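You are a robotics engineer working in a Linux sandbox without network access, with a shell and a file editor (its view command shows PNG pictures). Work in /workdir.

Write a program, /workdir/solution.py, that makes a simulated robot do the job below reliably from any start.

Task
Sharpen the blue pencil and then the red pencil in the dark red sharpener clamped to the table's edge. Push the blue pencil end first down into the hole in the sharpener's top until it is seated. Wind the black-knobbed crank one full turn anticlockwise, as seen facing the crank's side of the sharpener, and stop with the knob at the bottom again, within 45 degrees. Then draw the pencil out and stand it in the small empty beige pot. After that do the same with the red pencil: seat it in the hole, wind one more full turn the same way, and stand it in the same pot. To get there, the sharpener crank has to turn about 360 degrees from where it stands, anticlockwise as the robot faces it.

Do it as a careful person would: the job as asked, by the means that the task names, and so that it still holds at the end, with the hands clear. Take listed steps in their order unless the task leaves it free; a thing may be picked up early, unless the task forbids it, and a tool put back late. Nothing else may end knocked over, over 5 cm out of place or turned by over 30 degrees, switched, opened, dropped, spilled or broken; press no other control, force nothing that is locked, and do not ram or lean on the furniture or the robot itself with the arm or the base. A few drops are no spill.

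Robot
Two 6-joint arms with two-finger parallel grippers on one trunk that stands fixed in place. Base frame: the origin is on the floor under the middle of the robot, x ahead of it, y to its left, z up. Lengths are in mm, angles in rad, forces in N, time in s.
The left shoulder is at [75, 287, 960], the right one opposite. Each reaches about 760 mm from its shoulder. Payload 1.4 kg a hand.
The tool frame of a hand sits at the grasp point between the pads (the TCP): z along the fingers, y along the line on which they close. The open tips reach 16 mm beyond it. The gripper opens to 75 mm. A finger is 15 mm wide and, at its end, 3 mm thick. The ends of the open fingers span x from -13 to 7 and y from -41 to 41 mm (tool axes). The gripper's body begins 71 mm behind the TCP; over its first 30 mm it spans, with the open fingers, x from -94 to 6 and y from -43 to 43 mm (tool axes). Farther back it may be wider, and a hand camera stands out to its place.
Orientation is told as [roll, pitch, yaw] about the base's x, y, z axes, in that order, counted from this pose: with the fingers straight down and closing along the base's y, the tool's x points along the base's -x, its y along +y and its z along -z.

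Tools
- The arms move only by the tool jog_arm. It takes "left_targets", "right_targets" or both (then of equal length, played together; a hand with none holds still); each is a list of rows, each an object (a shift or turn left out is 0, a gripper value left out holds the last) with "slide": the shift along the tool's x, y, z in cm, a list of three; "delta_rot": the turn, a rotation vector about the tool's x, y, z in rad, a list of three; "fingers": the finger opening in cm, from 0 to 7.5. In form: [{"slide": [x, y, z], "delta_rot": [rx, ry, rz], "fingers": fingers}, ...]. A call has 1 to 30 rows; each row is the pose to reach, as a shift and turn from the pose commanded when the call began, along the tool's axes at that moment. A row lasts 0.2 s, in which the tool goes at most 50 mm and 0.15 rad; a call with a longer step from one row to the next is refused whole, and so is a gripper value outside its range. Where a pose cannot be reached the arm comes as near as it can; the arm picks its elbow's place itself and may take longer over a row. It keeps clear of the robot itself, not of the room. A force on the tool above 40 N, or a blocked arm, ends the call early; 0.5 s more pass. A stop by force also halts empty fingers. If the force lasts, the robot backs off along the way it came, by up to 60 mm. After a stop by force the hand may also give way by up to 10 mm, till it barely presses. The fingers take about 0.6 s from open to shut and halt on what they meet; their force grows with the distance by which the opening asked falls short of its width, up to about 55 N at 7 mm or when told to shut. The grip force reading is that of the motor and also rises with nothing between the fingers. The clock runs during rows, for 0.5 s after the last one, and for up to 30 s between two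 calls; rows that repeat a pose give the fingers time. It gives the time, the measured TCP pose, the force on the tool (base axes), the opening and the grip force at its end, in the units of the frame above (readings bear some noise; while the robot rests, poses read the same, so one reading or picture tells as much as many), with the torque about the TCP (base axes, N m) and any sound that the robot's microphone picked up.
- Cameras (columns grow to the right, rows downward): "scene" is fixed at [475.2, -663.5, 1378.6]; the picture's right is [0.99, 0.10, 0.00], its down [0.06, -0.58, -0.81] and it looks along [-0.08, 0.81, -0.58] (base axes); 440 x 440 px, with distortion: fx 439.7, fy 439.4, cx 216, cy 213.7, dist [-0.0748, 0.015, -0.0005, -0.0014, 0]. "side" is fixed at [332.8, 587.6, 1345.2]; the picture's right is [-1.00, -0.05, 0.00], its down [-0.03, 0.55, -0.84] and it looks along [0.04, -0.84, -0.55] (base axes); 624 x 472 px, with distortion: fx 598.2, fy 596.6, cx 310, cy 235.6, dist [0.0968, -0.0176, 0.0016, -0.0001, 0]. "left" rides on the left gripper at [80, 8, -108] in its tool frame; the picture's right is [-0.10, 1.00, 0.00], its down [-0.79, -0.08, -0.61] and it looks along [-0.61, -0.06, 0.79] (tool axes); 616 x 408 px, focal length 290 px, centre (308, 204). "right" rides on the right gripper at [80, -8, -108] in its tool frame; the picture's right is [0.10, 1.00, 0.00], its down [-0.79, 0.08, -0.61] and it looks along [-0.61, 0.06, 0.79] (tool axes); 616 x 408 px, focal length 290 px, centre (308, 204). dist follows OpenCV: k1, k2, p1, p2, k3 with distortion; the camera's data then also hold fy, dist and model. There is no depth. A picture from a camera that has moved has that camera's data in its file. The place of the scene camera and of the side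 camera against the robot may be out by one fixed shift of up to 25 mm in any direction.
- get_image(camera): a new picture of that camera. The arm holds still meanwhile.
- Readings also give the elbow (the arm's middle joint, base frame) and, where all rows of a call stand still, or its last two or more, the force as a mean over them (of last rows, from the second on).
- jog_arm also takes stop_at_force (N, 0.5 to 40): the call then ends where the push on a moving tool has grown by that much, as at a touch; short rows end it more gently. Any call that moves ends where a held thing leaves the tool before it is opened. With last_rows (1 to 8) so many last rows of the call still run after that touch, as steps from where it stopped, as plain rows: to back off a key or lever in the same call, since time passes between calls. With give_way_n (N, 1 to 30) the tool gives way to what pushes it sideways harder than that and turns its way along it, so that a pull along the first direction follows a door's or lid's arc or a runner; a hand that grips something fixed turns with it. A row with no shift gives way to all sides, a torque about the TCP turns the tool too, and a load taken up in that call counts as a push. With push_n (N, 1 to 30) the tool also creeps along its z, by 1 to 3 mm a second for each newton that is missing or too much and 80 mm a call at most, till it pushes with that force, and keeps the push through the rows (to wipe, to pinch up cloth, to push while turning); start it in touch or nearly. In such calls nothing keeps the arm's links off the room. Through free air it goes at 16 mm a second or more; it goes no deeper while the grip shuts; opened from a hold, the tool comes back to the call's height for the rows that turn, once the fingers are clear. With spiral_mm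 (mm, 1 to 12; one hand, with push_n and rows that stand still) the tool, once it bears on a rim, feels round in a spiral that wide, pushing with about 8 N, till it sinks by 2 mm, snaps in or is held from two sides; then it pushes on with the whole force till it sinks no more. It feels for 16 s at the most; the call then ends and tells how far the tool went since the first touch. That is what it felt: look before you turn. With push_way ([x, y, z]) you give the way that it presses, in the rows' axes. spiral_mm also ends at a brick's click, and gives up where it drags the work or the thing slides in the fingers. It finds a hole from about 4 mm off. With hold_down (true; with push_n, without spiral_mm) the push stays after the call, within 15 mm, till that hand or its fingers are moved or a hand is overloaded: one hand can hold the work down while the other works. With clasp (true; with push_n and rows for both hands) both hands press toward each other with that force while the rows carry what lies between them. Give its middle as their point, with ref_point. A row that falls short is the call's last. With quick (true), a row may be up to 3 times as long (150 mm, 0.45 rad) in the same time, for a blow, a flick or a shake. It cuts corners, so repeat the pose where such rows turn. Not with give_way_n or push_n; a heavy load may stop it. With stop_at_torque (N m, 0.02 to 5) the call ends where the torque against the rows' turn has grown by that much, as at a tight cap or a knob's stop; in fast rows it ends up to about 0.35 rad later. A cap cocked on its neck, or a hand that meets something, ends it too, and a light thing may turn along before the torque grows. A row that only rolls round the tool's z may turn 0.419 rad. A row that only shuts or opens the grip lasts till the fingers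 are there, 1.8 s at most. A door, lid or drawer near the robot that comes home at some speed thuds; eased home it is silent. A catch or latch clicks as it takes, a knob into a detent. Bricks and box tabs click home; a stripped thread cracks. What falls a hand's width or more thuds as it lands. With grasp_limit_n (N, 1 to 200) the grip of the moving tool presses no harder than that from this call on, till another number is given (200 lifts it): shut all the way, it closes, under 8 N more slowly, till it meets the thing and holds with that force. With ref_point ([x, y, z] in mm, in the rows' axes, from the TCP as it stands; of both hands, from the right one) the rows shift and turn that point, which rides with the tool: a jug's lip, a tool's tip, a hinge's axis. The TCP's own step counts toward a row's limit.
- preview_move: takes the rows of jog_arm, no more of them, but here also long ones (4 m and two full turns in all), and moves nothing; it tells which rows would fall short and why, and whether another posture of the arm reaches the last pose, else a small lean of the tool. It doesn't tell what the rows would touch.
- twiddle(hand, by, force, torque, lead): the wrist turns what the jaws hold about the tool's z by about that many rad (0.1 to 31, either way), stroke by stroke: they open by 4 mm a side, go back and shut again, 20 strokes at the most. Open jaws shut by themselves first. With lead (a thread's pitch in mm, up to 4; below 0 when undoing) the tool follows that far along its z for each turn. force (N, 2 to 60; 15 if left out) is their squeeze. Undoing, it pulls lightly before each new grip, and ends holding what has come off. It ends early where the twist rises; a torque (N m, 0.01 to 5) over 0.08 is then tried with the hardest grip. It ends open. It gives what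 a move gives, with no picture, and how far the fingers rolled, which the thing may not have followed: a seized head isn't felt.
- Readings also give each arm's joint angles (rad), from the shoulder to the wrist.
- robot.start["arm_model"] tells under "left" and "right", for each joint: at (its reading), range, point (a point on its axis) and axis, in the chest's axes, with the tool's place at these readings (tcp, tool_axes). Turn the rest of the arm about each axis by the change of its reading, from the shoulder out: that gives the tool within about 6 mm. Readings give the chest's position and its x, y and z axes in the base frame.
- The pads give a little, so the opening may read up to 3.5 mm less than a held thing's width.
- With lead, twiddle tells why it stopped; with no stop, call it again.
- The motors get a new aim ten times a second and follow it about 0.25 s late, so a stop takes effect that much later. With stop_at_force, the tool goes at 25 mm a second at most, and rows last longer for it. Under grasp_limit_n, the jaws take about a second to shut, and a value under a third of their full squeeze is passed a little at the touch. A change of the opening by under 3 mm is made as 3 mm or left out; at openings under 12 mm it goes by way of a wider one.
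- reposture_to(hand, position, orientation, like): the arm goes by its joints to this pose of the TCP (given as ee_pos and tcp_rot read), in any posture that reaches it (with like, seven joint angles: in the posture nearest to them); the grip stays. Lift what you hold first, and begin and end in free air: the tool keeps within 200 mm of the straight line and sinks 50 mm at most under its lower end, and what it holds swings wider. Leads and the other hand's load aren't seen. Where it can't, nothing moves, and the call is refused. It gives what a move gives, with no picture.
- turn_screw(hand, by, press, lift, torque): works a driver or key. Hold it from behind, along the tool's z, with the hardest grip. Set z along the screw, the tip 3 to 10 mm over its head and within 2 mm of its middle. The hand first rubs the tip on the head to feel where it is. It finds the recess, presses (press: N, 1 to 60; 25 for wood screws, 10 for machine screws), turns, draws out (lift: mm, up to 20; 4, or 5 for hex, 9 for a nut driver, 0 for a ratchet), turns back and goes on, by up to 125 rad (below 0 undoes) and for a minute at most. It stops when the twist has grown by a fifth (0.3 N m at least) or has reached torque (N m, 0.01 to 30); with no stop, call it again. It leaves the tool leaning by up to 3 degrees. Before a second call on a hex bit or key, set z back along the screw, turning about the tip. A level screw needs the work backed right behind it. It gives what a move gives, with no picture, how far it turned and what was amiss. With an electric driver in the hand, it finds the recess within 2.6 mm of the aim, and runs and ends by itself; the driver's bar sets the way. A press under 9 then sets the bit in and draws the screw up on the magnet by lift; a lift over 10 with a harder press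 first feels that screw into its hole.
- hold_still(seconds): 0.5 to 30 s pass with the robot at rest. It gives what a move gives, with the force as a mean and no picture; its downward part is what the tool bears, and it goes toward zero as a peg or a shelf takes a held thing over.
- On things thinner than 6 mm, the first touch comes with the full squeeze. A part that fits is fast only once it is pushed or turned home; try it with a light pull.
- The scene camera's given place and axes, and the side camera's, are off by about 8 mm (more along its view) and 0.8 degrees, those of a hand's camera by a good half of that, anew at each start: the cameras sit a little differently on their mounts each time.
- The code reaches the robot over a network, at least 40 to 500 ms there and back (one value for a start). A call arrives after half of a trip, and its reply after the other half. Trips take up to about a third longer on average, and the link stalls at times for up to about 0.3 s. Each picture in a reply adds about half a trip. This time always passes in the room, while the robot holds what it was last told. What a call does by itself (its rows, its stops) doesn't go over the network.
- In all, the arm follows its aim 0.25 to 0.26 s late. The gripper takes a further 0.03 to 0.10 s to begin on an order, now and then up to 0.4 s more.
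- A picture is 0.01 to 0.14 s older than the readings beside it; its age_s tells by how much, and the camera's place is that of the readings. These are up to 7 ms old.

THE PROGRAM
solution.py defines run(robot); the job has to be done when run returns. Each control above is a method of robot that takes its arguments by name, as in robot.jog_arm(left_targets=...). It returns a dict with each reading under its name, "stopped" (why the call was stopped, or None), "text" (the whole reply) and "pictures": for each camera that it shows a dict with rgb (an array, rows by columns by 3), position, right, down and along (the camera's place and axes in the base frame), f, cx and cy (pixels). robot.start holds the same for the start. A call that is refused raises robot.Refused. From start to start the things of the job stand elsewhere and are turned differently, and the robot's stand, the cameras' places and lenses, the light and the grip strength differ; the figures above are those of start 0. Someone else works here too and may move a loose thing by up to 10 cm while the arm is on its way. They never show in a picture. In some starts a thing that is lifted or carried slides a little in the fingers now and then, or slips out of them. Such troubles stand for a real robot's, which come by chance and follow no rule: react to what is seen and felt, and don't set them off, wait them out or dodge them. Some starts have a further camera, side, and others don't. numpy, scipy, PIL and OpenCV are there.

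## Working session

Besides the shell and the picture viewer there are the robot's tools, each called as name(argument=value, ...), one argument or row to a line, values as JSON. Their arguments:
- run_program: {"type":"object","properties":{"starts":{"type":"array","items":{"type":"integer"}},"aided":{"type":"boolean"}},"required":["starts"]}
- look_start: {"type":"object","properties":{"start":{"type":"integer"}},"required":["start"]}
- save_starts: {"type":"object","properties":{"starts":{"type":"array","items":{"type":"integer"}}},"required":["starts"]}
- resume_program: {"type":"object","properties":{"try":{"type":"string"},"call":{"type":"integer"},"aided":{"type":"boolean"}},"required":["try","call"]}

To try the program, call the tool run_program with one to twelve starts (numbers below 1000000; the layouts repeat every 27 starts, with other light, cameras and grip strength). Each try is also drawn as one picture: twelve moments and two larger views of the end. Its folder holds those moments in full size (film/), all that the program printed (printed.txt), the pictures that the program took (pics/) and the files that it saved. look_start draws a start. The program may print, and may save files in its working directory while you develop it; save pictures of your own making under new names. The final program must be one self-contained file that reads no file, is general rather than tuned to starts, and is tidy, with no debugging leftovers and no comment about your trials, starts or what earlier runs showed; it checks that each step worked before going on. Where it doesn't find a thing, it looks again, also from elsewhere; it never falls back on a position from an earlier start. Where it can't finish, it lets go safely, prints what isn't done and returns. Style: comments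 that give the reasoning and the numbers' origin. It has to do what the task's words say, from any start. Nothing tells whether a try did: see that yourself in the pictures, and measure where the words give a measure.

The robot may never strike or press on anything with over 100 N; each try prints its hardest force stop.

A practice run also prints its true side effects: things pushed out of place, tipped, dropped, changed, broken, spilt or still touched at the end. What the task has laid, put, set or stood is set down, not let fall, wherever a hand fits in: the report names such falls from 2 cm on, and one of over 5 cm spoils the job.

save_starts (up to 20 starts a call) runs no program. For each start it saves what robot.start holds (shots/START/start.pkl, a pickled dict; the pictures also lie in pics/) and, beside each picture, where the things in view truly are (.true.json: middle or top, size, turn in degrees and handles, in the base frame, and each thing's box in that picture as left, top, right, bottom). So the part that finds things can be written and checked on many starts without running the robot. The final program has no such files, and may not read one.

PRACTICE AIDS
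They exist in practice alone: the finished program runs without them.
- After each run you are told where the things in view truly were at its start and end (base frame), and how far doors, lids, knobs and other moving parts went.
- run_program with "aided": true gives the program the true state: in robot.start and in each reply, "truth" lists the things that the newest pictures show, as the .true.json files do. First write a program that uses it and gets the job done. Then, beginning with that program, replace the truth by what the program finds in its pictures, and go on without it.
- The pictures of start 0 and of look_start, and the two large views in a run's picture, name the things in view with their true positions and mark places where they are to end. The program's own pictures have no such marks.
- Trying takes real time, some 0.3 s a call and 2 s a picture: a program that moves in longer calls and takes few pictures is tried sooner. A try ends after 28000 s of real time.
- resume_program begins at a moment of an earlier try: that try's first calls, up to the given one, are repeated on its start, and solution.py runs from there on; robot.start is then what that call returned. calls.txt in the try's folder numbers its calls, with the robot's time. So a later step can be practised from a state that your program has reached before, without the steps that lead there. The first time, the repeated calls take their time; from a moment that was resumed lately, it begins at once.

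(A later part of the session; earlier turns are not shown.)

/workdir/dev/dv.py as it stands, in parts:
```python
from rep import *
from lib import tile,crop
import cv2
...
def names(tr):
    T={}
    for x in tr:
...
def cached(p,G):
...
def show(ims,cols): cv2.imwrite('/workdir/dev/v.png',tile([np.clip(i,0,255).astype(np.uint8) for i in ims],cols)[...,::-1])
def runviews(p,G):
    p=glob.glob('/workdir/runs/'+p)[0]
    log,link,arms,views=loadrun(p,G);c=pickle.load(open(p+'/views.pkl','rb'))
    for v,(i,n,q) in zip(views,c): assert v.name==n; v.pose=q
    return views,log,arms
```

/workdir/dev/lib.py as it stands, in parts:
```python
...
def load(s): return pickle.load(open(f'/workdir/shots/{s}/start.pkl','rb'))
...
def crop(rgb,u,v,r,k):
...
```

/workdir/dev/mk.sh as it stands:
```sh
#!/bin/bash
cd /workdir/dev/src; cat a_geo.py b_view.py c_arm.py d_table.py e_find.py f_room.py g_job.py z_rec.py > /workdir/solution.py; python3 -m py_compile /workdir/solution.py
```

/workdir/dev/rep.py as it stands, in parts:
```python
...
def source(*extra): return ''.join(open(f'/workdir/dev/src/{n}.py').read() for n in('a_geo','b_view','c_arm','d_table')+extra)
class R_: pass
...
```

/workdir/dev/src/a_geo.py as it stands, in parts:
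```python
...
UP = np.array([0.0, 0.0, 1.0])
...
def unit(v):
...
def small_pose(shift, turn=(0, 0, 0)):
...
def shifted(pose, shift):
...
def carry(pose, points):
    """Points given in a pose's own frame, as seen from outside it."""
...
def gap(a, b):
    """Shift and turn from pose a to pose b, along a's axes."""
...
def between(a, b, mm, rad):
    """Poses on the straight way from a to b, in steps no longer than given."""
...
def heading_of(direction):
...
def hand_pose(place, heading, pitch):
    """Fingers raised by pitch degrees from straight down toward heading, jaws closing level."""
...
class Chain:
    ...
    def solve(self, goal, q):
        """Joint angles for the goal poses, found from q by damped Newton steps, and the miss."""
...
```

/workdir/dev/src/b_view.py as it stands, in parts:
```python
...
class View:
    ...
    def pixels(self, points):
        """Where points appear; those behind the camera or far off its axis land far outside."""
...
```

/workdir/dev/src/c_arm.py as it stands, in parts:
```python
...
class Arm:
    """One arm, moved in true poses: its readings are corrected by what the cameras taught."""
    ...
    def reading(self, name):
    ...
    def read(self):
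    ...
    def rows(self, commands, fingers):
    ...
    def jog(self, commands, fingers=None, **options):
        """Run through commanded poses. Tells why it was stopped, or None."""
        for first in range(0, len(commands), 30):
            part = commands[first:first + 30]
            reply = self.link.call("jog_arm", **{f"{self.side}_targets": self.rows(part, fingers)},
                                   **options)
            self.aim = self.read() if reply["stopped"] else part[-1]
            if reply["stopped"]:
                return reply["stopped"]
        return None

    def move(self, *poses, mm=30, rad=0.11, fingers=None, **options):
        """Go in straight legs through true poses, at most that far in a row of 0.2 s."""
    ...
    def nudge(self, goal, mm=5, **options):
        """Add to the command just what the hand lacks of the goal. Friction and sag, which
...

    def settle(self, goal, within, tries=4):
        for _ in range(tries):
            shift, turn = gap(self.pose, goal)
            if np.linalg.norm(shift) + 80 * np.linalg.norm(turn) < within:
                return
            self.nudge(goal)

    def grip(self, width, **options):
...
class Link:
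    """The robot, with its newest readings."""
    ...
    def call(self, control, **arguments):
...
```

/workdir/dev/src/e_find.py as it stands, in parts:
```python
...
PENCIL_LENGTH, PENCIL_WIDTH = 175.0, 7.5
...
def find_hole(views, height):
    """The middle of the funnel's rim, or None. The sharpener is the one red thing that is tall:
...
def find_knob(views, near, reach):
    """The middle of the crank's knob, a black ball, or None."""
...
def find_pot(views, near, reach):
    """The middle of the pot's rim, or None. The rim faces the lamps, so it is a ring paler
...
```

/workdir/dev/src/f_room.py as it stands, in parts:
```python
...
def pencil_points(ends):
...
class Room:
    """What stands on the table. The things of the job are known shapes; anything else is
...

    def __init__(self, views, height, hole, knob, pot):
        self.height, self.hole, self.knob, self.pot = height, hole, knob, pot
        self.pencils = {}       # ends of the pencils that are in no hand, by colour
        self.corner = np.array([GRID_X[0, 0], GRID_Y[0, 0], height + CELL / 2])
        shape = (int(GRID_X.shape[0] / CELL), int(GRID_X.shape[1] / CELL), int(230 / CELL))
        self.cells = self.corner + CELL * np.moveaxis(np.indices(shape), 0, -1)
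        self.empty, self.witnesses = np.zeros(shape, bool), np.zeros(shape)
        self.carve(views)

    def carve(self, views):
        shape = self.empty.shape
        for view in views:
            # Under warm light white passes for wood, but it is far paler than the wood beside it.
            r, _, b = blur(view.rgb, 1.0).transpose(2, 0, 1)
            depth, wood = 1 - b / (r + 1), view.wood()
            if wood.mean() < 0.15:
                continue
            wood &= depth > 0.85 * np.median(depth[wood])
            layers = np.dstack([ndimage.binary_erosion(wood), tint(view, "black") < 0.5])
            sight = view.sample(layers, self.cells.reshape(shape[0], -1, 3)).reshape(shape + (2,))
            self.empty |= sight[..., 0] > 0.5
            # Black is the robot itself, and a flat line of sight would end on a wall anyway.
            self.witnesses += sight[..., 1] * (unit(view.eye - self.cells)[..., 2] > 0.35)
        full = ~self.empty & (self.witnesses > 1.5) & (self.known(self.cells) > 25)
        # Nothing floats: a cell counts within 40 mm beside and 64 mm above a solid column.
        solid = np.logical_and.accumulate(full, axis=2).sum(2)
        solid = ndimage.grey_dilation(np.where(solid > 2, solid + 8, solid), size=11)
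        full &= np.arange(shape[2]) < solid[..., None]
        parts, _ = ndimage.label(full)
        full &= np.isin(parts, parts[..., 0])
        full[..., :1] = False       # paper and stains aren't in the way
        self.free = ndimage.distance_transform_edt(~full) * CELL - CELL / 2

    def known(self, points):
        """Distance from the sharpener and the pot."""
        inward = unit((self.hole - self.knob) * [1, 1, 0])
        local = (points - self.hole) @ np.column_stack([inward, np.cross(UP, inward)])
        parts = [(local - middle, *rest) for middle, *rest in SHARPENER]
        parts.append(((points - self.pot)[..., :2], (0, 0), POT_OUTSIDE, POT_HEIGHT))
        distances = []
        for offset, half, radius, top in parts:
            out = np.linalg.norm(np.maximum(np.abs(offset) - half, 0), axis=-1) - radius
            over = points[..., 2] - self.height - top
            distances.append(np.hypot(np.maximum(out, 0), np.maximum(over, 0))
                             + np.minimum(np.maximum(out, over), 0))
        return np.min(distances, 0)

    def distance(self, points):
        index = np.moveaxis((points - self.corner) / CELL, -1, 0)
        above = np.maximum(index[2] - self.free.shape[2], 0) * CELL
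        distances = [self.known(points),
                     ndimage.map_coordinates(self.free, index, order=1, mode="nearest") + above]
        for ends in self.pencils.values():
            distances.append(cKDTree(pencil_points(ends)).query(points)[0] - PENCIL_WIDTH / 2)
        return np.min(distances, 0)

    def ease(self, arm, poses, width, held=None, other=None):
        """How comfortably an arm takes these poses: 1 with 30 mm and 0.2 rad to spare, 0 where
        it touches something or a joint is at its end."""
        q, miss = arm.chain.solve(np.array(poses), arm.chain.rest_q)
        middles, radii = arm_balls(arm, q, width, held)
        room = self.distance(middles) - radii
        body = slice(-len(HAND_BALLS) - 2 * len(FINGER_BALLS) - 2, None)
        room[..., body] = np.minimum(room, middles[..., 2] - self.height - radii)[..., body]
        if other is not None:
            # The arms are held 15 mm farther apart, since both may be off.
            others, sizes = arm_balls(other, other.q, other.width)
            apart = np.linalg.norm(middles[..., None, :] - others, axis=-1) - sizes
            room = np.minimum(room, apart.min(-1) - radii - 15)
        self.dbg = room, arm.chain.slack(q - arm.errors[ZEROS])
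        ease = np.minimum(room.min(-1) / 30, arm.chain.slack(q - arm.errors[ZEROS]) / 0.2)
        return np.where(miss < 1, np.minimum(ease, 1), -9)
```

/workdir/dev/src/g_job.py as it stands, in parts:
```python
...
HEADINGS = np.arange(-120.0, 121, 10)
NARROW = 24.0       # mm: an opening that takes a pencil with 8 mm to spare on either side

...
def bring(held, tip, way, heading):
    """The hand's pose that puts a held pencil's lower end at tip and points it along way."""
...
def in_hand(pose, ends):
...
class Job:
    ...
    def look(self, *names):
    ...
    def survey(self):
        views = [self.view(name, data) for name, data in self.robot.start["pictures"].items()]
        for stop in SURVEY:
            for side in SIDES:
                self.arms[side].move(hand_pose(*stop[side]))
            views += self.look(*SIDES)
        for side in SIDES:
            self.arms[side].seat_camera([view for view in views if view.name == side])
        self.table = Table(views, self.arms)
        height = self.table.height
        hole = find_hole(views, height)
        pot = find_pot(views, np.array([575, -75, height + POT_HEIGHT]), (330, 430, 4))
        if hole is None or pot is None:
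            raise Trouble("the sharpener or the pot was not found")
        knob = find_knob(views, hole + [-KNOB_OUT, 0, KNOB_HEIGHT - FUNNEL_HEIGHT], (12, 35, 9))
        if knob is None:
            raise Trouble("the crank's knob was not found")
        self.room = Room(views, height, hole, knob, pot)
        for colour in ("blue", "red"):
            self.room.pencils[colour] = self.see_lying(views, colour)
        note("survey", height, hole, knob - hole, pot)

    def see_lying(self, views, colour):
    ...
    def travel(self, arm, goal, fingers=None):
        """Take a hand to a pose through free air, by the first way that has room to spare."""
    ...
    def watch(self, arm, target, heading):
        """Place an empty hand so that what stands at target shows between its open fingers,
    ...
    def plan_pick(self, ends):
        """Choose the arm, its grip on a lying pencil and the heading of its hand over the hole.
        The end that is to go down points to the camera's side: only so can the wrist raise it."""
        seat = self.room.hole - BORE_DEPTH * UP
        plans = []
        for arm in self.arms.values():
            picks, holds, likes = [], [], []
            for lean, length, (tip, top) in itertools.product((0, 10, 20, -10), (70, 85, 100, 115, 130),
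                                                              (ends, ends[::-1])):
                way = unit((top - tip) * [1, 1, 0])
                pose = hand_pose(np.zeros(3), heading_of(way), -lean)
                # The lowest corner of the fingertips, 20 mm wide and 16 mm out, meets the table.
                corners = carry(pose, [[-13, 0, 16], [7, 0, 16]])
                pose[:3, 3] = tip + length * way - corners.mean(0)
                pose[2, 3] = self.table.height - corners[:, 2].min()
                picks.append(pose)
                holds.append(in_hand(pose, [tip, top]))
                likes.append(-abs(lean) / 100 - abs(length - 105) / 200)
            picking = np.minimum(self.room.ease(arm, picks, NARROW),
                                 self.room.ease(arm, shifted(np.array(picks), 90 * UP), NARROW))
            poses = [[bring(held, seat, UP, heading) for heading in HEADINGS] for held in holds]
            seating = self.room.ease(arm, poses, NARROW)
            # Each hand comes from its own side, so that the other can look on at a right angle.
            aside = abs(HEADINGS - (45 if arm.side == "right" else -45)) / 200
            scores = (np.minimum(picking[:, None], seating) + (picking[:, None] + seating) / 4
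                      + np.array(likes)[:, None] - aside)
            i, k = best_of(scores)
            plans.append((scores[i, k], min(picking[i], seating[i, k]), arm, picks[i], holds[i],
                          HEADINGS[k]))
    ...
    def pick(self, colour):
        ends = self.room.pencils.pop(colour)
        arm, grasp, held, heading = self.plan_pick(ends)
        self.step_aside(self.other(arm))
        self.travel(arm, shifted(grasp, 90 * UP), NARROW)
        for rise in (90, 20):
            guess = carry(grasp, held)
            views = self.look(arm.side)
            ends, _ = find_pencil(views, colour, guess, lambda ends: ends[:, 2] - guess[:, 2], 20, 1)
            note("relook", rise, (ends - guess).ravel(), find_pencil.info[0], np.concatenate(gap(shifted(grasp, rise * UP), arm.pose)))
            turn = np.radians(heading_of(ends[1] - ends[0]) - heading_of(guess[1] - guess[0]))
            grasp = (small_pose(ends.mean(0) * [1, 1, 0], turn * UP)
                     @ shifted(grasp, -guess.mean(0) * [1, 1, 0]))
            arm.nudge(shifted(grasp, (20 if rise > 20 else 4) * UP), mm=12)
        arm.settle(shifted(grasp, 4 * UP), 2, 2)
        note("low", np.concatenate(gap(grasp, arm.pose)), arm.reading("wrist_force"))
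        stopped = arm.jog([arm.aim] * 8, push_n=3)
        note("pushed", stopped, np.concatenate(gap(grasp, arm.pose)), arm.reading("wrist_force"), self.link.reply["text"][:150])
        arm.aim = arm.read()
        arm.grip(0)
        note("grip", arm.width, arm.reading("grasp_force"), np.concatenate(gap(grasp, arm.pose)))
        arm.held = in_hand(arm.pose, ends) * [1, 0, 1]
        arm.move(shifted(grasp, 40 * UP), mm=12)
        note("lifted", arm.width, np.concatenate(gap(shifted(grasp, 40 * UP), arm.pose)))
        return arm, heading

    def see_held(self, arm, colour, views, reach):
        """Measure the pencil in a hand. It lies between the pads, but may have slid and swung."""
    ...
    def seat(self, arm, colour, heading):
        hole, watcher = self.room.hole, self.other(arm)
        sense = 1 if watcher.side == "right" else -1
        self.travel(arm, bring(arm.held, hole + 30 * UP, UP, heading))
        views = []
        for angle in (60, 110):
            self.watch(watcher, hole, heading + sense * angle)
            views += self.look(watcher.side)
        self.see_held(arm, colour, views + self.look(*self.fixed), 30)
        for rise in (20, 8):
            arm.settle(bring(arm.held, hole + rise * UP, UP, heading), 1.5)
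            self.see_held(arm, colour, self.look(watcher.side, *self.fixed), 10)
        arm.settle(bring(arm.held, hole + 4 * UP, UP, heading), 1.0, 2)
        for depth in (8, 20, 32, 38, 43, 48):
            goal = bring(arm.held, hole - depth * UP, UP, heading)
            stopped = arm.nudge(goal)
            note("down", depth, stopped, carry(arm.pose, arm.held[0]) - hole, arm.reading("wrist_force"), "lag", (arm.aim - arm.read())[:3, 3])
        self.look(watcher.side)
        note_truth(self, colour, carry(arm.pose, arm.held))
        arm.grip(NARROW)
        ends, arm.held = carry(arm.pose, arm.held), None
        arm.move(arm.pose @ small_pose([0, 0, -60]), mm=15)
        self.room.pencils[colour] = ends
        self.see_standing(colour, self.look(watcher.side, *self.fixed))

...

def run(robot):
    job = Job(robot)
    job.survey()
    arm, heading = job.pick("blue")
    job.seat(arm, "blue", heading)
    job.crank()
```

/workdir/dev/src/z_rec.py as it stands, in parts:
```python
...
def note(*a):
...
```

```bash
cd /workdir/dev; python3 - <<'EOF'
p='/workdir/dev/src/f_room.py';s=open(p).read()
s=s.replace("def __init__(self, views, height, hole, knob, pot):","def __init__(self, views, height, hole, knob, pot, pencils):")
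s=s.replace("self.pencils = {}       #","self.pencils = pencils  #")
s=s.replace('''        self.empty, self.witnesses = np.zeros(shape, bool), np.zeros(shape)
''','''        self.empty, self.witnesses = self.known(self.cells) < 25, np.zeros(shape)
''')
s=s.replace(" & (self.known(self.cells) > 25)","")
s=s.replace("np.where(solid > 2, solid + 8, solid)","np.where(solid > 2, solid + 8, 0)")
s=s.replace('''        full[..., :1] = False       # paper and stains aren't in the way
''','')
s=s.replace('''        return np.min(distances, 0)

    def distance''','''        for ends in self.pencils.values():
            distances.append(cKDTree(pencil_points(ends)).query(points)[0] - PENCIL_WIDTH / 2)
        return np.min(distances, 0)

    def distance''').replace('"""Distance from the sharpener and the pot."""','"""Distance from the sharpener, the pot and the pencils."""')
a=s.index("        distances = [self.known(points),");b=s.index("    def ease(")
s=s[:a]+'''        return np.minimum(self.known(points), above + ndimage.map_coordinates(
            self.free, index, order=1, mode="nearest"))

'''+s[b:]
open(p,'w').write(s)
p='/workdir/dev/src/g_job.py';s=open(p).read()
s=s.replace('''        self.room = Room(views, height, hole, knob, pot)
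        for colour in ("blue", "red"):
            self.room.pencils[colour] = self.see_lying(views, colour)
''','''        pencils = {colour: self.see_lying(views, colour) for colour in ("blue", "red")}
        self.room = Room(views, height, hole, knob, pot, pencils)
''')
open(p,'w').write(s)
EOF
cat > m7.py <<'EOF'
from dv import *
exec(source('e_find','f_room','g_job'))
np.set_printoptions(precision=0,suppress=True,linewidth=200)
h,views,log=cached(f'../runs/005_start0',globals())
r=R_();r.start=log[0][2];j=Job(r);j.table=R_();j.table.height=h
sv=views[:8];hole=find_hole(sv,h);k=find_knob(sv,hole+[-66,0,-78],(20,30,12));p=find_pot(sv,np.array([600,-100,h+80]),(300,400,4))
ends=j.see_lying(sv,'blue');ends=ends[np.argsort(ends[:,1])]
j.room=Room(sv,h,hole,k,p,{'blue':ends});j.room.pencils={};j.room.free[:]=99
for H in ([530,25],[530,75],[530,125],[480,25],[480,75],[480,125]):
 d=np.r_[H-hole[:2],0];j.room.hole=hole+d;j.room.knob=k+d;j.room.pot=p+d;E=ends+d;print(H)
 for side,(tip,top) in (('right',E),('left',E[::-1])):
  for roll in(0,8):
   out=[]
   for lean in(-20,-10,0,10):
    P=[]
    for length in (70,85,100,115):
        way = unit((top - tip) * [1, 1, 0]);pose = hand_pose(np.zeros(3), heading_of(way), -lean)
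        pose=small_pose([0,0,0],-np.radians(roll)*way*np.sign(way[1]))@pose
        corners = carry(pose, [[-13, 0, 16], [7, 0, 16]]);pose[:3, 3] = tip + length * way - corners.mean(0);pose[2, 3] = h - corners[:, 2].min()
        P+=[pose,shifted(pose,60*UP)]
    out.append(np.maximum(j.room.ease(j.arms[side],P,24).reshape(-1,2).min(1),-.9)*10)
   print('  ',side,roll,*out)
EOF
python3 m7.py
```

```text
[530, 25]
   right 0 [7. 5. 4. 3.] [4. 3. 2. 0.] [ 2.  1. -2. -0.] [ 1. -3. -5. -9.]
   right 8 [10.  8.  8.  6.] [7. 7. 5. 3.] [5. 3. 2. 2.] [3. 0. 1. 2.]
   left 0 [2. 2. 3. 7.] [ 2.  3.  5. -9.] [-9. -9. -9. -9.] [-9. -9. -9. -9.]
   left 8 [4. 6. 7. 9.] [ 6.  7.  9. 10.] [ 6.  8. -9. -9.] [-9. -9. -9. -9.]
[530, 75]
   right 0 [7. 5. 4. 3.] [4. 3. 2. 0.] [ 2. -2. -9. -9.] [-9. -9. -9. -9.]
   right 8 [10.  8.  8.  6.] [7. 7. 5. 3.] [5. 3. 2. 2.] [ 3. -6. -9. -9.]
   left 0 [2. 2. 3. 7.] [ 2.  3.  6. 10.] [ 3.  5.  7. -9.] [-7. -9. -9. -9.]
   left 8 [4. 6. 7. 9.] [ 6.  7.  9. 10.] [ 6.  8. 10. 10.] [ 8. 10. -4. -9.]
[530, 125]
   right 0 [7. 5. 4. 3.] [ 3. -9. -9. -9.] [-9. -9. -9. -9.] [-9. -9. -9. -9.]
   right 8 [10.  8.  8.  6.] [7. 7. 5. 1.] [ 2. -9. -9. -9.] [-9. -9. -9. -9.]
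   left 0 [2. 2. 3. 7.] [ 2.  3.  6. 10.] [ 3.  5.  9. 10.] [ 5.  9.  6. -3.]
   left 8 [4. 6. 7. 9.] [ 6.  7.  9. 10.] [ 6.  8. 10. 10.] [ 8. 10. 10. 10.]
[480, 25]
   right 0 [7. 5. 4. 3.] [4. 3. 2. 0.] [ 2.  1. -2. -0.] [ 1. -3. -2. -1.]
   right 8 [10.  8.  8.  6.] [7. 7. 5. 3.] [5. 3. 2. 2.] [3. 0. 1. 2.]
   left 0 [2. 2. 3. 7.] [ 2.  3.  6. 10.] [ 3.  5.  8. -9.] [-9. -9. -9. -9.]
   left 8 [4. 6. 7. 9.] [ 6.  7.  9. 10.] [ 6.  8. 10. 10.] [ 8.  6. -9. -9.]
[480, 75]
   right 0 [7. 5. 4. 3.] [4. 3. 2. 0.] [ 2.  1. -2. -0.] [ 1. -3. -9. -9.]
   right 8 [10.  8.  8.  6.] [7. 7. 5. 3.] [5. 3. 2. 2.] [3. 0. 1. 2.]
   left 0 [2. 2. 3. 7.] [ 2.  3.  6. 10.] [ 3.  5.  9. 10.] [ 5.  9.  5. -3.]
   left 8 [4. 6. 7. 9.] [ 6.  7.  9. 10.] [ 6.  8. 10. 10.] [ 8. 10. 10. 10.]
[480, 125]
   right 0 [7. 5. 4. 3.] [4. 3. 2. 0.] [ 2. -7. -9. -9.] [-9. -9. -9. -9.]
   right 8 [10.  8.  8.  6.] [7. 7. 5. 3.] [ 5.  3.  2. -2.] [ 1. -9. -9. -9.]
   left 0 [2. 2. 3. 7.] [ 2.  3.  6. 10.] [ 3.  5.  9. 10.] [ 5.  9. 10. 10.]
   left 8 [4. 6. 7. 9.] [ 6.  7.  9. 10.] [ 6.  8. 10. 10.] [ 8. 10. 10. 10.]
```

```bash
cd /workdir/dev; python3 - <<'EOF'
p='/workdir/dev/src/c_arm.py';s=open(p).read()
s=s.replace('''            self.aim = self.read() if reply["stopped"] else part[-1]
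            if reply["stopped"]:
                return reply["stopped"]
''','''            stopped = reply["stopped"] or ("out of reach" if "out of reach" in reply["text"] else None)
            self.aim = self.read() if stopped else part[-1]
            if stopped:
                return stopped
''')
s=s.replace('''            if np.linalg.norm(shift) + 80 * np.linalg.norm(turn) < within:
                return
            self.nudge(goal)''','''            if np.linalg.norm(shift) + 80 * np.linalg.norm(turn) < within or self.nudge(goal):
                return''')
open(p,'w').write(s)
p='/workdir/dev/src/g_job.py';s=open(p).read()
a=s.index("            for lean, length, (tip, top)");b=s.index("            poses = [[bring(")
s=s[:a]+'''            for lean, roll, length, (tip, top) in itertools.product(
                    (-20, -10, 0, 10, 20), (-8, 0, 8), (70, 85, 100, 115), (ends, ends[::-1])):
                way = unit((top - tip) * [1, 1, 0])
                pose = (small_pose(np.zeros(3), np.radians(roll) * way)
                        @ hand_pose(np.zeros(3), heading_of(way), -lean))
                # The lowest corner of the fingertips, 20 mm wide and 16 mm out, meets the table.
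                corners = carry(pose, list(itertools.product((-13, 7), (-10, 10), (16,))))
                pose[:3, 3] = tip + length * way - corners.mean(0)
                pose[2, 3] = self.table.height - corners[:, 2].min()
                picks.append(pose)
                holds.append(in_hand(pose, [tip, top]))
                likes.append(-abs(lean - 5) / 100 - abs(roll) / 25 - abs(length - 105) / 200)
            picking = np.minimum(self.room.ease(arm, picks, NARROW),
                                 self.room.ease(arm, shifted(np.array(picks), HOVER * UP), NARROW))
            keep = np.argsort(-picking - likes)[:24]
            picks, holds, likes, picking = (np.array(x)[keep] for x in (picks, holds, likes, picking))
'''+s[b:]
s=s.replace("NARROW = 24.0 ","HOVER = 60.0        # mm above a lying pencil, from where the hand's camera sees 150 mm round it\nNARROW = 24.0 ")
s=s.replace("shifted(grasp, 90 * UP)","shifted(grasp, HOVER * UP)").replace("for rise in (90, 20)","for rise in (HOVER, 20)")
s=s.replace('''        stopped = arm.jog([arm.aim] * 8, push_n=3)''','''        stopped = arm.jog([arm.aim] * 8, 17, push_n=3)''').replace(', self.link.reply["text"][:150])',')')
s=s.replace('''def run(robot):
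    job = Job(robot)
    job.survey()
''','''def run(robot):
    job = Job(robot)
    job.survey()
    a = job.arms["left"]
    r = robot.preview_move(left_targets=[{"slide": [0, 0, 0]}]); note("preview", r["text"][:600], list(r))
    note("lag", (a.aim - a.read())[:3, 3])
    goal = a.reading("ee_pos") + [0, 0, 20]
    r = job.link.call("reposture_to", hand="left", position=list(goal), orientation=list(a.reading("tcp_rot")))
    note("repost", a.reading("ee_pos") - goal, r["clock"])
    a.aim = a.read()
''')
open(p,'w').write(s)
EOF
./mk.sh
```

```text
(no output)
```

run_program(
  starts=[0],
  aided=true,
)

```text
start 0: the program ran to its end; ended at 111 s after 56 calls; force stops 0; side effects: none; picture: runs/007_start0/film.png
truly, at the start (base frame, mm): new colour pencil middle [449.0, -34.0, 753.0], turned -146.0 degrees; sharpener hole top [530.0, 25.0, 812.0], turned 180.0 degrees; sharpener crank middle [474.0, 25.0, 780.0], turned to 0.0 degrees (shut -7200.0, open 7200.0); brush pot middle [675.0, -122.0, 790.0], turned -64.0 degrees; new colour pencil middle [394.0, -133.0, 753.0], turned -59.0 degrees; ink pad lid middle [400.0, -300.0, 760.0], turned to 180.0 degrees (shut 0.0, open 180.0); shavings drawer middle [530.0, 19.0, 763.0], slid to 0.0 (shut 0.0, open 50.0); ink pad middle [475.0, -300.0, 756.0], turned 180.0 degrees; glue pump middle [620.0, -294.0, 916.0], slid to -0.0 (shut 0.0, open 13.0)
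truly, at the end (base frame, mm): new colour pencil middle [543.0, 36.0, 937.0], turned 53.0 degrees; sharpener hole top [530.0, 25.0, 812.0], turned 180.0 degrees; sharpener crank middle [474.0, 25.0, 780.0], turned to 0.0 degrees (shut -7200.0, open 7200.0); brush pot middle [675.0, -122.0, 790.0], turned -64.0 degrees; new colour pencil middle [394.0, -133.0, 753.0], turned -59.0 degrees; shavings drawer middle [530.0, 19.0, 763.0], slid to 0.0 (shut 0.0, open 50.0); glue pump middle [620.0, -294.0, 916.0], slid to -0.0 (shut 0.0, open 13.0); glue pump bottle middle [620.0, -280.0, 817.0], turned 0.0 degrees; ink pad middle [475.0, -300.0, 756.0], turned 180.0 degrees; ink pad lid middle [400.0, -300.0, 760.0], turned to 180.0 degrees (shut 0.0, open 180.0); craft dryer middle [830.0, -130.0, 777.0], turned 180.0 degrees; dryer switch middle [855.0, -130.0, 808.0], slid to 0.0 (shut 0.0, open 9.0)
truly, parts that move: sharpener crank turns from -7200 (shut) to 7200 (open) degrees: 0 at the start, 0 to 0 on the way, 0 at the end; ink pad lid turns from 0 (shut) to 180 (open) degrees: 180 at the start, 180 to 180 on the way, 180 at the end; shavings drawer slides from 0 (shut) to 50 (open) mm: 0 at the start, 0 to 0 on the way, 0 at the end; glue pump slides from 0 (shut) to 13 (open) mm: -0 at the start, -0 to -0 on the way, -0 at the end; dryer switch slides from 0 (shut) to 9 (open) mm: 0 at the start, 0 to 0 on the way, 0 at the end
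^^^^^^
  File "solution.py", line 1093, in seat
    self.see_standing(colour, self.look(watcher.side, *self.fixed))
    ~~~~~~~~~~~~~~~~~^^^^^^^^^^^^^^^^^^^^^^^^^^^^^^^^^^^^^^^^^^^^^^
  File "solution.py", line 1104, in see_standing
    note("standing", (ends - guess).ravel(), find_pencil.info)
                      ~~~~~^~~~~~~
TypeError: unsupported operand type(s) for -: 'NoneType' and 'float'
```

```bash
cd /workdir/dev; cut -c1-260 ../runs/007_start0/notes.txt | head -70
```

```text
8 survey 748.2 [535.5 23.8 847.9] [-65.5 0.0 -77.0] [680.2 -124.2 828.2]
9 preview every row is in reach [stopped text every row is in reach truth pictures]
9 lag [0.7 -0.8 -3.0]
10 repost [-0.6 -0.2 2.2] 29.9
10 plan left 0.39 0.63 0.69 [67.0 0.3 13.8 -108.0 0.3 13.9] -40.0
10 plan right 0.93 0.72 1.00 [105.1 0.0 55.2 -59.4 0.0 -4.6] 40.0
10 travel left [0.7]
11 travel right [2.0]
13 relook 60.0 [0.1 -0.5 -0.0 -0.1 -0.5 -0.0] [10.5 0.5] [1.2 5.5 -7.7 -0.0 -0.0 -0.0]
15 relook 20 [-0.0 -0.5 -0.0 0.1 -0.5 -0.0] [25.5 0.5] [-1.6 0.7 -0.8 -0.0 0.0 0.0]
18 low [2.1 0.4 -3.0 0.0 0.0 0.0] [2.8 -1.1 0.5]
19 pushed None [1.3 -1.6 1.4 0.0 0.0 0.0] [-4.4 -2.5 4.9]
20 grip 6.5 55.1 [3.0 1.0 2.3 0.0 0.0 -0.0]
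21 lifted 6.5 [-2.2 -4.6 16.0 0.0 -0.0 0.0]
21 travel right [-7.0 -5.0 -3.0 -1.1 -3.7 -1.1 -1.1]
22 watch left -20.0 -20.0 1.00
22 travel left [2.0]
24 watch left -70.0 -70.0 1.00
24 travel left [2.0]
28 held [9.8 -0.1 1.0 9.0 1.3 3.2] [[-9.5 -9.5] {0:[0.1 0.3] 1:[-0.2 -0.4] 2:[-0.3 -0.2]}] tip-hole [-4.4 3.8 11.7]
28    est-truth [-0.8 0.5 0.2] tilt 179 z [862.0 1037.0]
35 held [0.8 -2.1 -0.8 0.5 -1.8 -0.0] [[-0.5 -7.5] {0:[-0.1 -0.1] 1:[-0.2 -0.2]}] tip-hole [2.3 -2.2 22.0]
35    est-truth [0.2 -1.0 -0.5] tilt 180 z [872.0 1047.0]
42 held [-0.2 -0.6 0.7 -0.1 -0.6 0.1] [[0.5 -0.5] {0:[-0.1 -0.2] 1:[-0.2 -0.4]}] tip-hole [-1.5 -1.1 4.9]
42    est-truth [-0.8 0.1 -1.6] tilt 179 z [856.0 1031.0]
45 down 8 None [2.6 5.3 -1.7] [0.6 -0.7 2.1] lag [1.1 -6.1 -0.7]
46 down 20 None [10.8 6.2 -1.9] [-0.2 0.8 5.3] lag [-4.1 -9.3 -17.5]
47 down 32 None [16.1 11.2 -3.3] [-4.5 -2.9 6.5] lag [-13.0 -16.2 -43.8]
48 down 38 None [18.1 11.6 -4.4] [-2.3 -0.8 9.1] lag [-24.7 -23.8 -73.2]
49 STOPPED stopped in row 8 (right hand): the arm was blocked; the commanded pose is now the measured one
49 down 43 stopped in row 8 (right hand): the arm was blocked; the commanded pose is now the measured one [26.7 19.4 5.0] [-0.2 0.7 0.9] lag [0.0 0.0 0.0]
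50 down 48 None [22.8 15.4 -2.3] [0.3 1.9 4.5] lag [-10.3 -7.0 -42.7]
51    est-truth [3.8 -0.5 -2.4] tilt 178 z [850.0 1025.0]
56 Traceback (most recent call last):
  File "solution.py", line 1197, in run
    try: _run(REC)
         ~~~~^^^^^
  File "solution.py", line 1153, in run
    job.seat(arm, "blue", heading)
    ~~~~~~~~^^^^^^^^^^^^^^^^^^^^^^
  File "solution.py", line 1093, in seat
    self.see_standing(colour, self.look(watcher.side, *self.fixed))
    ~~~~~~~~~~~~~~~~~^^^^^^^^^^^^^^^^^^^^^^^^^^^^^^^^^^^^^^^^^^^^^^
  File "solution.py", line 1104, in see_standing
    note("standing", (ends - guess).ravel(), find_pencil.info)
                      ~~~~~^~~~~~~
TypeError: unsupported operand type(s) for -: 'NoneType' and 'float'
```

```bash
cd /workdir/dev; python3 lg.py 007_start0 18 50 | sed 's/right joints allow.*//; s/left joints allow.*//' | cut -c1-200; cat > cr.py <<'EOF'
# cr.py RUN "i,j,k" radius scale cols [dx dy dz]: crops round the hole in the views taken at these log entries
from dv import *
exec(source())
views,log,arms=runviews(sys.argv[1],globals());idx=[int(x) for x in sys.argv[2].split(',')];r=int(sys.argv[3]);k=float(sys.argv[4])
import re
t=open(glob.glob('/workdir/runs/'+sys.argv[1])[0]+'/notes.txt').read();hole=np.array(re.search(r'survey \S+ \[(.*?)\]',t).group(1).split(),float)
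off=np.array(sys.argv[6:9],float) if len(sys.argv)>6 else np.zeros(3);ims=[]
for v in views:
    if v.i in idx:
        u=v.pixels(hole+off);im=crop(np.uint8(np.clip((v.rgb/255)**.7*255,0,255)),u[0],u[1],r,k).copy();cv2.putText(im,f'{v.i} {v.name}',(4,16),0,.55,(255,255,0),2);ims.append(im)
show(ims,int(sys.argv[5]))
EOF
python3 cr.py 007_start0 33,40,51,54 90 2.5 4 0 0 40
```

```text
18 r t45.9 1 [ 1.6  1.2 -1. ] [-0.    0.   -0.01]  -> [455.2 -67.2 774. ] [0.32 0.83 1.64 0.6  1.21 1.92] F [ 2.8 -1.1  0.5] 23.8 
19 r t48.5 8 [0. 0. 0.] [ 0. -0.  0.] {'push_n': 3} -> [453.1 -66.6 769.6] [0.32 0.84 1.63 0.59 1.21 1.92] F [-4.4 -2.5  4.9] 16.8 
20 r t49.8 1 [0. 0. 0.] [ 0. -0.  0.]  -> [455.6 -64.5 769.4] [0.32 0.84 1.63 0.59 1.21 1.92] F [-4.  -2.2  3.4] 6.5 
21 r t51.7 4 [ 13.2  -0.3 -38.4] [-0.01 -0.   -0.  ]  -> [450.  -65.1 794.4] [0.33 0.78 1.63 0.67 1.21 1.92] F [ 5.7  0.3 -3.6] 6.5 
22 r t58.4 29 [ 142.3   56.3 -141.1] [-1.04 -0.77 -2.15]  -> [515.9  18.5 982.4] [ 0.56  0.37  1.85 -0.29  1.43  0.03] F [1.4 1.7 1.1] 6.5 
23 l t60.5 6 [-101.8 -125.    56.9] [-0.18 -0.34 -0.39]  -> [354.   89.  997.7] [ 0.66 -0.02  1.84  0.75  1.73  0.31] F [ 1.4 -0.6  3. ] 74.9 
25 l t65.0 8 [-72.3 104.9  76.2] [0.5  0.01 0.7 ]  -> [481.  159.6 965. ] [ 0.2   0.45  1.36  0.98  1.05 -0.86] F [ 1.4 -0.2  0.7] 74.9 
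29 r t69.7 3 [-7.9 -5.2 -3.3] [-0.   -0.01  0.  ]  -> [517.6  14.3 981.6] [ 0.55  0.37  1.84 -0.28  1.42  0.03] F [-0.8 -1.4 -1.9] 6.5 
30 r t71.0 2 [-8.3 -1.1 -2.3] [ 0.   -0.02  0.  ]  -> [519.1  13.1 985.1] [ 0.55  0.37  1.84 -0.28  1.41  0.03] F [ 0.1 -0.8 -1.8] 6.5 
31 r t72.3 2 [-4.8  0.5 -1.4] [ 0.   -0.01 -0.  ]  -> [520.9  12.7 992.1] [ 0.55  0.36  1.83 -0.27  1.41  0.03] F [-2.7 -1.3 -2. ] 6.5 
32 r t73.4 1 [ 2.3  1.4 -0. ] [-0.  0.  0.]  -> [520.6  13.3 992.5] [ 0.55  0.36  1.83 -0.28  1.41  0.03] F [ 2.4  0.7 -1. ] 6.5 
36 r t78.2 3 [13.4  1.6  4.1] [-0. -0.  0.]  -> [519.6  13.6 989.1] [ 0.55  0.36  1.86 -0.32  1.41  0.03] F [2.3 1.2 1.5] 6.5 
37 r t79.7 3 [10.   1.1  3.4] [-0.    0.01  0.  ]  -> [518.3  14.4 982.8] [ 0.55  0.37  1.88 -0.35  1.41  0.03] F [3.  1.  1.4] 6.5 
38 r t80.8 1 [3.8 0.1 1.8] [0.   0.02 0.01]  -> [517.7  14.7 976.4] [ 0.55  0.38  1.88 -0.35  1.41  0.04] F [-1.3 -0.3  0.1] 6.5 
39 r t82.0 1 [-2.4  0.1  0. ] [ 0.  0. -0.]  -> [517.3  14.5 975.7] [ 0.55  0.38  1.87 -0.32  1.41  0.04] F [-3.2 -4.1 -0.8] 6.5 
43 r t87.0 1 [0.6 0.3 1.2] [ 0.   -0.01 -0.  ]  -> [517.2  15.4 975.3] [ 0.55  0.38  1.87 -0.33  1.41  0.04] F [-1.8 -2.   1. ] 6.5 
44 r t88.1 1 [ 0.4 -0.4  0.6] [ 0.   -0.01 -0.  ]  -> [518.2  16.3 977.1] [ 0.56  0.38  1.87 -0.34  1.41  0.04] F [-1.6 -1.9  0.1] 6.5 
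45 r t89.6 3 [13.7 -1.7  3.8] [ 0.  0. -0.]  -> [518.9  19.3 968.9] [ 0.56  0.4   1.89 -0.39  1.42  0.04] F [ 0.6 -0.7  2.1] 6.5 
46 r t91.3 4 [17.9 -3.8  2.4] [0.   0.01 0.  ]  -> [522.7  18.2 967.9] [ 0.56  0.41  1.92 -0.46  1.42  0.04] F [-0.2  0.8  5.3] 6.5 
47 r t93.4 6 [29.2 -1.2  2.7] [-0.    0.05  0.01]  -> [524.9  21.  965.9] [ 0.56  0.43  1.93 -0.52  1.42  0.03] F [-4.5 -2.9  6.5] 6.5 
48 r t95.8 7 [33.9 -2.1 -0.6] [0.   0.08 0.01]  -> [525.2  20.1 964.4] [ 0.55  0.43  1.94 -0.56  1.41  0.03] F [-2.3 -0.8  9.1] 6.5 
49 r t98.8 8 [37.2 -1.3 -0. ] [0.01 0.1  0.02]  -> [529.   24.1 972.3] [ 0.56  0.44  1.95 -0.62  1.41  0.04] F [-0.2  0.7  0.9] 6.5 
50 r t101.9 11 [50.8 -2.6 -4.9] [0.01 0.15 0.02]  -> [527.9  22.3 966. ] [ 0.55  0.44  1.94 -0.59  1.41  0.04] F [0.3 1.9 4.5] 6.5 
```

View /workdir/dev/v.png

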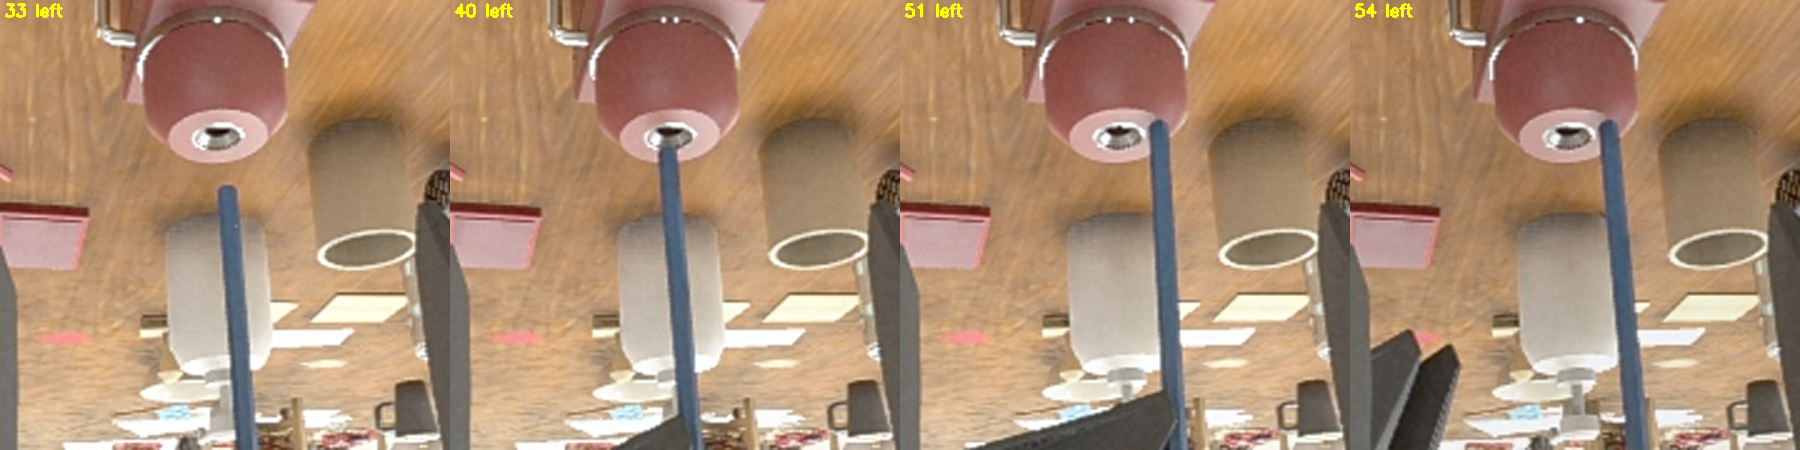

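```bash
cd /workdir/dev; cat > jl.py <<'EOF'
from dv import *
exec(source())
np.set_printoptions(precision=0,suppress=True,linewidth=200)
log=pickle.load(open(glob.glob('/workdir/runs/'+sys.argv[1])[0]+'/log.pkl','rb'));s=sys.argv[2];a0,b0=int(sys.argv[3]),int(sys.argv[4])
r=R_();r.start=log[0][2];link=Link(r);A=Arm(link,s);pq=A.q;pa=pq
for i,(n,kw,res) in enumerate(log):
    if 'left_ee_pos' not in res: continue
    link.reply=res;rows=kw.get(s+'_targets')
    if rows: A.aim=A.read() if res['stopped'] or 'out of reach' in res['text'] else A.aim@small_pose(np.array(rows[-1]['slide'])*10,rows[-1].get('delta_rot',[0,0,0]))
    q=A.q;qa=A.chain.solve(A.aim,q)[0]
    if a0<=i<=b0: print(i,'dcmd',(qa-pa)*1e3,'dq',(q-pq)*1e3,'lag',(qa-q)*1e3)
    pq,pa=q,qa
EOF
python3 jl.py 007_start0 right 10 48
```

```text
10 dcmd [ 0.  0. -0.  0.  0.  0.] dq [-2.  2. -6.  3.  1.  1.] lag [ -6.  21. -15.   5.   3.   4.]
11 dcmd [ 0.  0. -0.  0.  0.  0.] dq [-0.  1. -1.  1. -0. -0.] lag [ -6.  21. -13.   4.   3.   4.]
12 dcmd [ -71.  208.  524. -400. -612. 1412.] dq [ -77.  219.  499. -385. -604. 1408.] lag [  0.  10.  12. -11.  -5.   8.]
14 dcmd [   5.   86.   62. -135.   -4.   15.] dq [   4.   82.   68. -136.   -3.   12.] lag [  1.  13.   7. -10.  -6.  11.]
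16 dcmd [  3.  39.   4. -40.  -1.  -3.] dq [  1.  38.  11. -51.   0.   5.] lag [ 3. 14. -1.  1. -8.  3.]
17 dcmd [ 1.  1. -7. 11. -1. -8.] dq [-0.  1. -2. 10. -1. -3.] lag [ 5. 13. -6.  2. -7. -1.]
18 dcmd [ 1. -1. -5.  1.  0. -5.] dq [ 2.  3. -9.  1. -3.  0.] lag [ 4. 10. -2.  1. -5. -6.]
19 dcmd [ 0. -0.  0. -0.  0.  0.] dq [ 2. 11. -1. -1. -1. -2.] lag [ 1. -2. -1.  2. -4. -4.]
20 dcmd [ 0.  0. -0. -0. -0.  0.] dq [ 2.  5. -7. -8. -1. -1.] lag [-1. -7.  6.  9. -3. -3.]
21 dcmd [ -4. -93. -19. 103.   4.  -3.] dq [  4. -66.   1.  78.   2.   5.] lag [ -9. -34. -14.  34.  -2. -12.]
22 dcmd [  235.  -390.   215.  -953.   206. -1885.] dq [  238.  -405.   219.  -957.   218. -1888.] lag [-11. -19. -18.  39. -13.  -9.]
23 dcmd [-0. -0.  0. -0. -0.  0.] dq [-0. -0.  0. -0. -0. -0.] lag [-11. -19. -18.  39. -13.  -9.]
25 dcmd [ 0.  0. -0.  0.  0. -0.] dq [-0.  0. -0.  2. -0.  0.] lag [-11. -19. -18.  37. -13.  -9.]
29 dcmd [-15. -11. -10.  11. -14.  -1.] dq [-11.  -1.  -2.   8. -11.  -4.] lag [-15. -29. -26.  39. -16.  -6.]
30 dcmd [ -4. -10.  -8.   2.  -3.   3.] dq [-6. -3. -5.  3. -9.  1.] lag [-13. -36. -29.  38. -10.  -4.]
31 dcmd [ 2. -7. -2. -1.  6.  2.] dq [-0. -8. -9.  4.  7.  1.] lag [-10. -36. -22.  33. -10.  -3.]
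32 dcmd [ 2. -0.  7. -5. -1.  1.] dq [ 1. -0.  1. -2. -1. -1.] lag [ -9. -35. -15.  30. -10.  -2.]
36 dcmd [  6.  16.  38. -55.   4.   5.] dq [  1.   1.  27. -43.   0.   1.] lag [ -5. -20.  -4.  18.  -7.   2.]
37 dcmd [  4.  16.   9. -12.   3.   4.] dq [  3.   7.  19. -28.   1.   0.] lag [ -3. -11. -14.  35.  -4.   6.]
38 dcmd [  1.   9. -10.  17.   2.   4.] dq [ 1. 10.  2.  0.  2.  7.] lag [ -3. -12. -26.  51.  -3.   2.]
39 dcmd [  0.  -0. -13.  17.   1.  -3.] dq [  0.   1. -11.  25.   0.  -1.] lag [ -2. -13. -28.  43.  -3.  -0.]
43 dcmd [  2.   3.   6. -17.   2.  -2.] dq [ 1.  2. -1. -1. -1.  0.] lag [ -2. -12. -20.  28.   1.  -3.]
44 dcmd [  1.   1.   7. -16.   3.  -3.] dq [  1.   1.   1. -12.   1.  -1.] lag [ -2. -11. -14.  24.   3.  -5.]
45 dcmd [ -0.  20.  31. -47.   2.  -2.] dq [  5.  21.  18. -50.   3.   0.] lag [ -7. -12.  -1.  27.   2.  -8.]
46 dcmd [ -5.  21.  35. -41.  -1.  -3.] dq [ -3.  10.  28. -77.   7.  -2.] lag [-10.  -1.   6.  64.  -6.  -8.]
47 dcmd [-2. 33. 30. -8. -8. -1.] dq [  1.  17.  13. -61.  -6.  -1.] lag [-12.  15.  24. 116.  -8.  -8.]
48 dcmd [-3. 26. 29. 30. -2. -0.] dq [ -4.   5.  18. -40.  -7.  -0.] lag [-12.  36.  35. 185.  -2.  -7.]
```

```bash
cd /workdir/dev; python3 - <<'EOF'
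p='/workdir/dev/src/c_arm.py';s=open(p).read()
s=s.replace('''    def settle(self''','''    def steer(self, point, target, **options):
        """Shift the command, unturned, by what a point of the tool lacks of a target."""
        command = shifted(self.aim, target - carry(self.pose, point))
        return self.jog(between(self.aim, command, 5, 1), **options)

    def settle(self''')
open(p,'w').write(s)
p='/workdir/dev/src/g_job.py';s=open(p).read()
a=s.index("        arm.settle(shifted(grasp, 4 * UP), 2, 2)");b=s.index("        arm.grip(0)")
s=s[:a]+'''        note("low", np.concatenate(gap(grasp, arm.pose)), arm.reading("wrist_force"))
        for rise in (2, -3):
            arm.steer(np.zeros(3), grasp[:3, 3] + rise * UP, fingers=18)
            note("down", arm.pose[:3, 3] - grasp[:3, 3], arm.reading("wrist_force"))
'''+s[b:]
s=s.replace("(20 if rise > 20 else 4)","(20 if rise > 20 else 8)")
s=s.replace("arm.move(shifted(grasp, 40 * UP), mm=12)","arm.move(shifted(grasp, HOVER * UP), mm=12)").replace("gap(shifted(grasp, 40 * UP), arm.pose)","gap(shifted(grasp, HOVER * UP), arm.pose)")
a=s.index("        self.travel(arm, bring(arm.held, hole + 30");b=s.index("        self.look(watcher.side)\n        note_truth")
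s=s[:a]+'''        self.travel(arm, bring(arm.held, hole + 55 * UP, UP, heading))
        views = []
        for angle in (110, 55):
            self.watch(watcher, hole, heading + sense * angle)
            views += self.look(watcher.side)
        self.see_held(arm, colour, views + self.look(*self.fixed), 30)
        arm.nudge(bring(arm.held, hole + 34 * UP, UP, heading))
        for rise in (26, 20, 15, 11, 7, 3, -1, -6, -14, -26, -38, -44, -44):
            stopped = arm.steer(arm.held[0], hole + rise * UP)
            ends = carry(arm.pose, arm.held)
            note("down", rise, stopped, ends[0] - hole, (ends[1] - ends[0])[:2], arm.reading("wrist_force"), "lag", (arm.aim - arm.read())[:3, 3])
            if rise in (20, 11):
                self.see_held(arm, colour, self.look(watcher.side, *self.fixed), 10)
            if rise < 0 and ends[0, 2] - hole[2] > rise + 14: break
'''+s[b:]
a=s.index('    a = job.arms["left"]');b=s.index('    arm, heading = job.pick("blue")')
s=s[:a]+s[b:]
open(p,'w').write(s)
EOF
./mk.sh
```

```text
(no output)
```

run_program(
  starts=[6],
  aided=true,
)

```text
start 6: the program ran to its end; ended at 133 s after 79 calls; force stops 0; side effects: none; picture: runs/008_start6/film.png
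truly, at the start (base frame, mm): new colour pencil middle [399.0, 16.0, 753.0], turned -146.0 degrees; sharpener hole top [480.0, 75.0, 812.0], turned -180.0 degrees; sharpener crank middle [424.0, 75.0, 780.0], turned to 0.0 degrees (shut -7200.0, open 7200.0); brush pot middle [479.0, -19.0, 790.0], turned -53.0 degrees; new colour pencil middle [344.0, -83.0, 753.0], turned -59.0 degrees; ink pad lid middle [350.0, -250.0, 760.0], turned to 180.0 degrees (shut 0.0, open 180.0); shavings drawer middle [480.0, 70.0, 763.0], slid to 0.0 (shut 0.0, open 50.0); ink pad middle [425.0, -250.0, 756.0], turned -180.0 degrees; glue pump middle [570.0, -244.0, 916.0], slid to -0.0 (shut 0.0, open 13.0); glue pump bottle middle [570.0, -230.0, 817.0], turned 0.0 degrees; sponge middle [370.0, -450.0, 766.0]
truly, at the end (base frame, mm): new colour pencil middle [481.0, 77.0, 899.0], turned 79.0 degrees; sharpener hole top [480.0, 75.0, 812.0], turned -180.0 degrees; sharpener crank middle [424.0, 49.0, 818.0], turned to 111.1 degrees (shut -7200.0, open 7200.0); brush pot middle [479.0, -19.0, 790.0], turned -53.0 degrees; new colour pencil middle [344.0, -83.0, 753.0], turned -59.0 degrees; shavings drawer middle [480.0, 70.0, 763.0], slid to 0.0 (shut 0.0, open 50.0); glue pump middle [570.0, -244.0, 916.0], slid to -0.0 (shut 0.0, open 13.0); ink pad lid middle [350.0, -250.0, 760.0], turned to 180.0 degrees (shut 0.0, open 180.0); ink pad middle [425.0, -250.0, 756.0], turned -180.0 degrees; glue pump bottle middle [570.0, -230.0, 817.0], turned 0.0 degrees; sponge middle [370.0, -450.0, 766.0]; rubber stamp middle [580.0, -470.0, 788.0], turned -170.0 degrees; craft dryer middle [780.0, -80.0, 777.0], turned -180.0 degrees
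truly, parts that move: sharpener crank turns from -7200 (shut) to 7200 (open) degrees: 0 at the start, 0 to 128.8 on the way, 111.1 at the end; ink pad lid turns from 0 (shut) to 180 (open) degrees: 180 at the start, 180 to 180 on the way, 180 at the end; shavings drawer slides from 0 (shut) to 50 (open) mm: 0 at the start, 0 to 0 on the way, 0 at the end; glue pump slides from 0 (shut) to 13 (open) mm: -0 at the start, -0 to -0 on the way, -0 at the end; dryer switch slides from 0 (shut) to 9 (open) mm: 0 at the start, 0 to 0 on the way, 0 at the end
```

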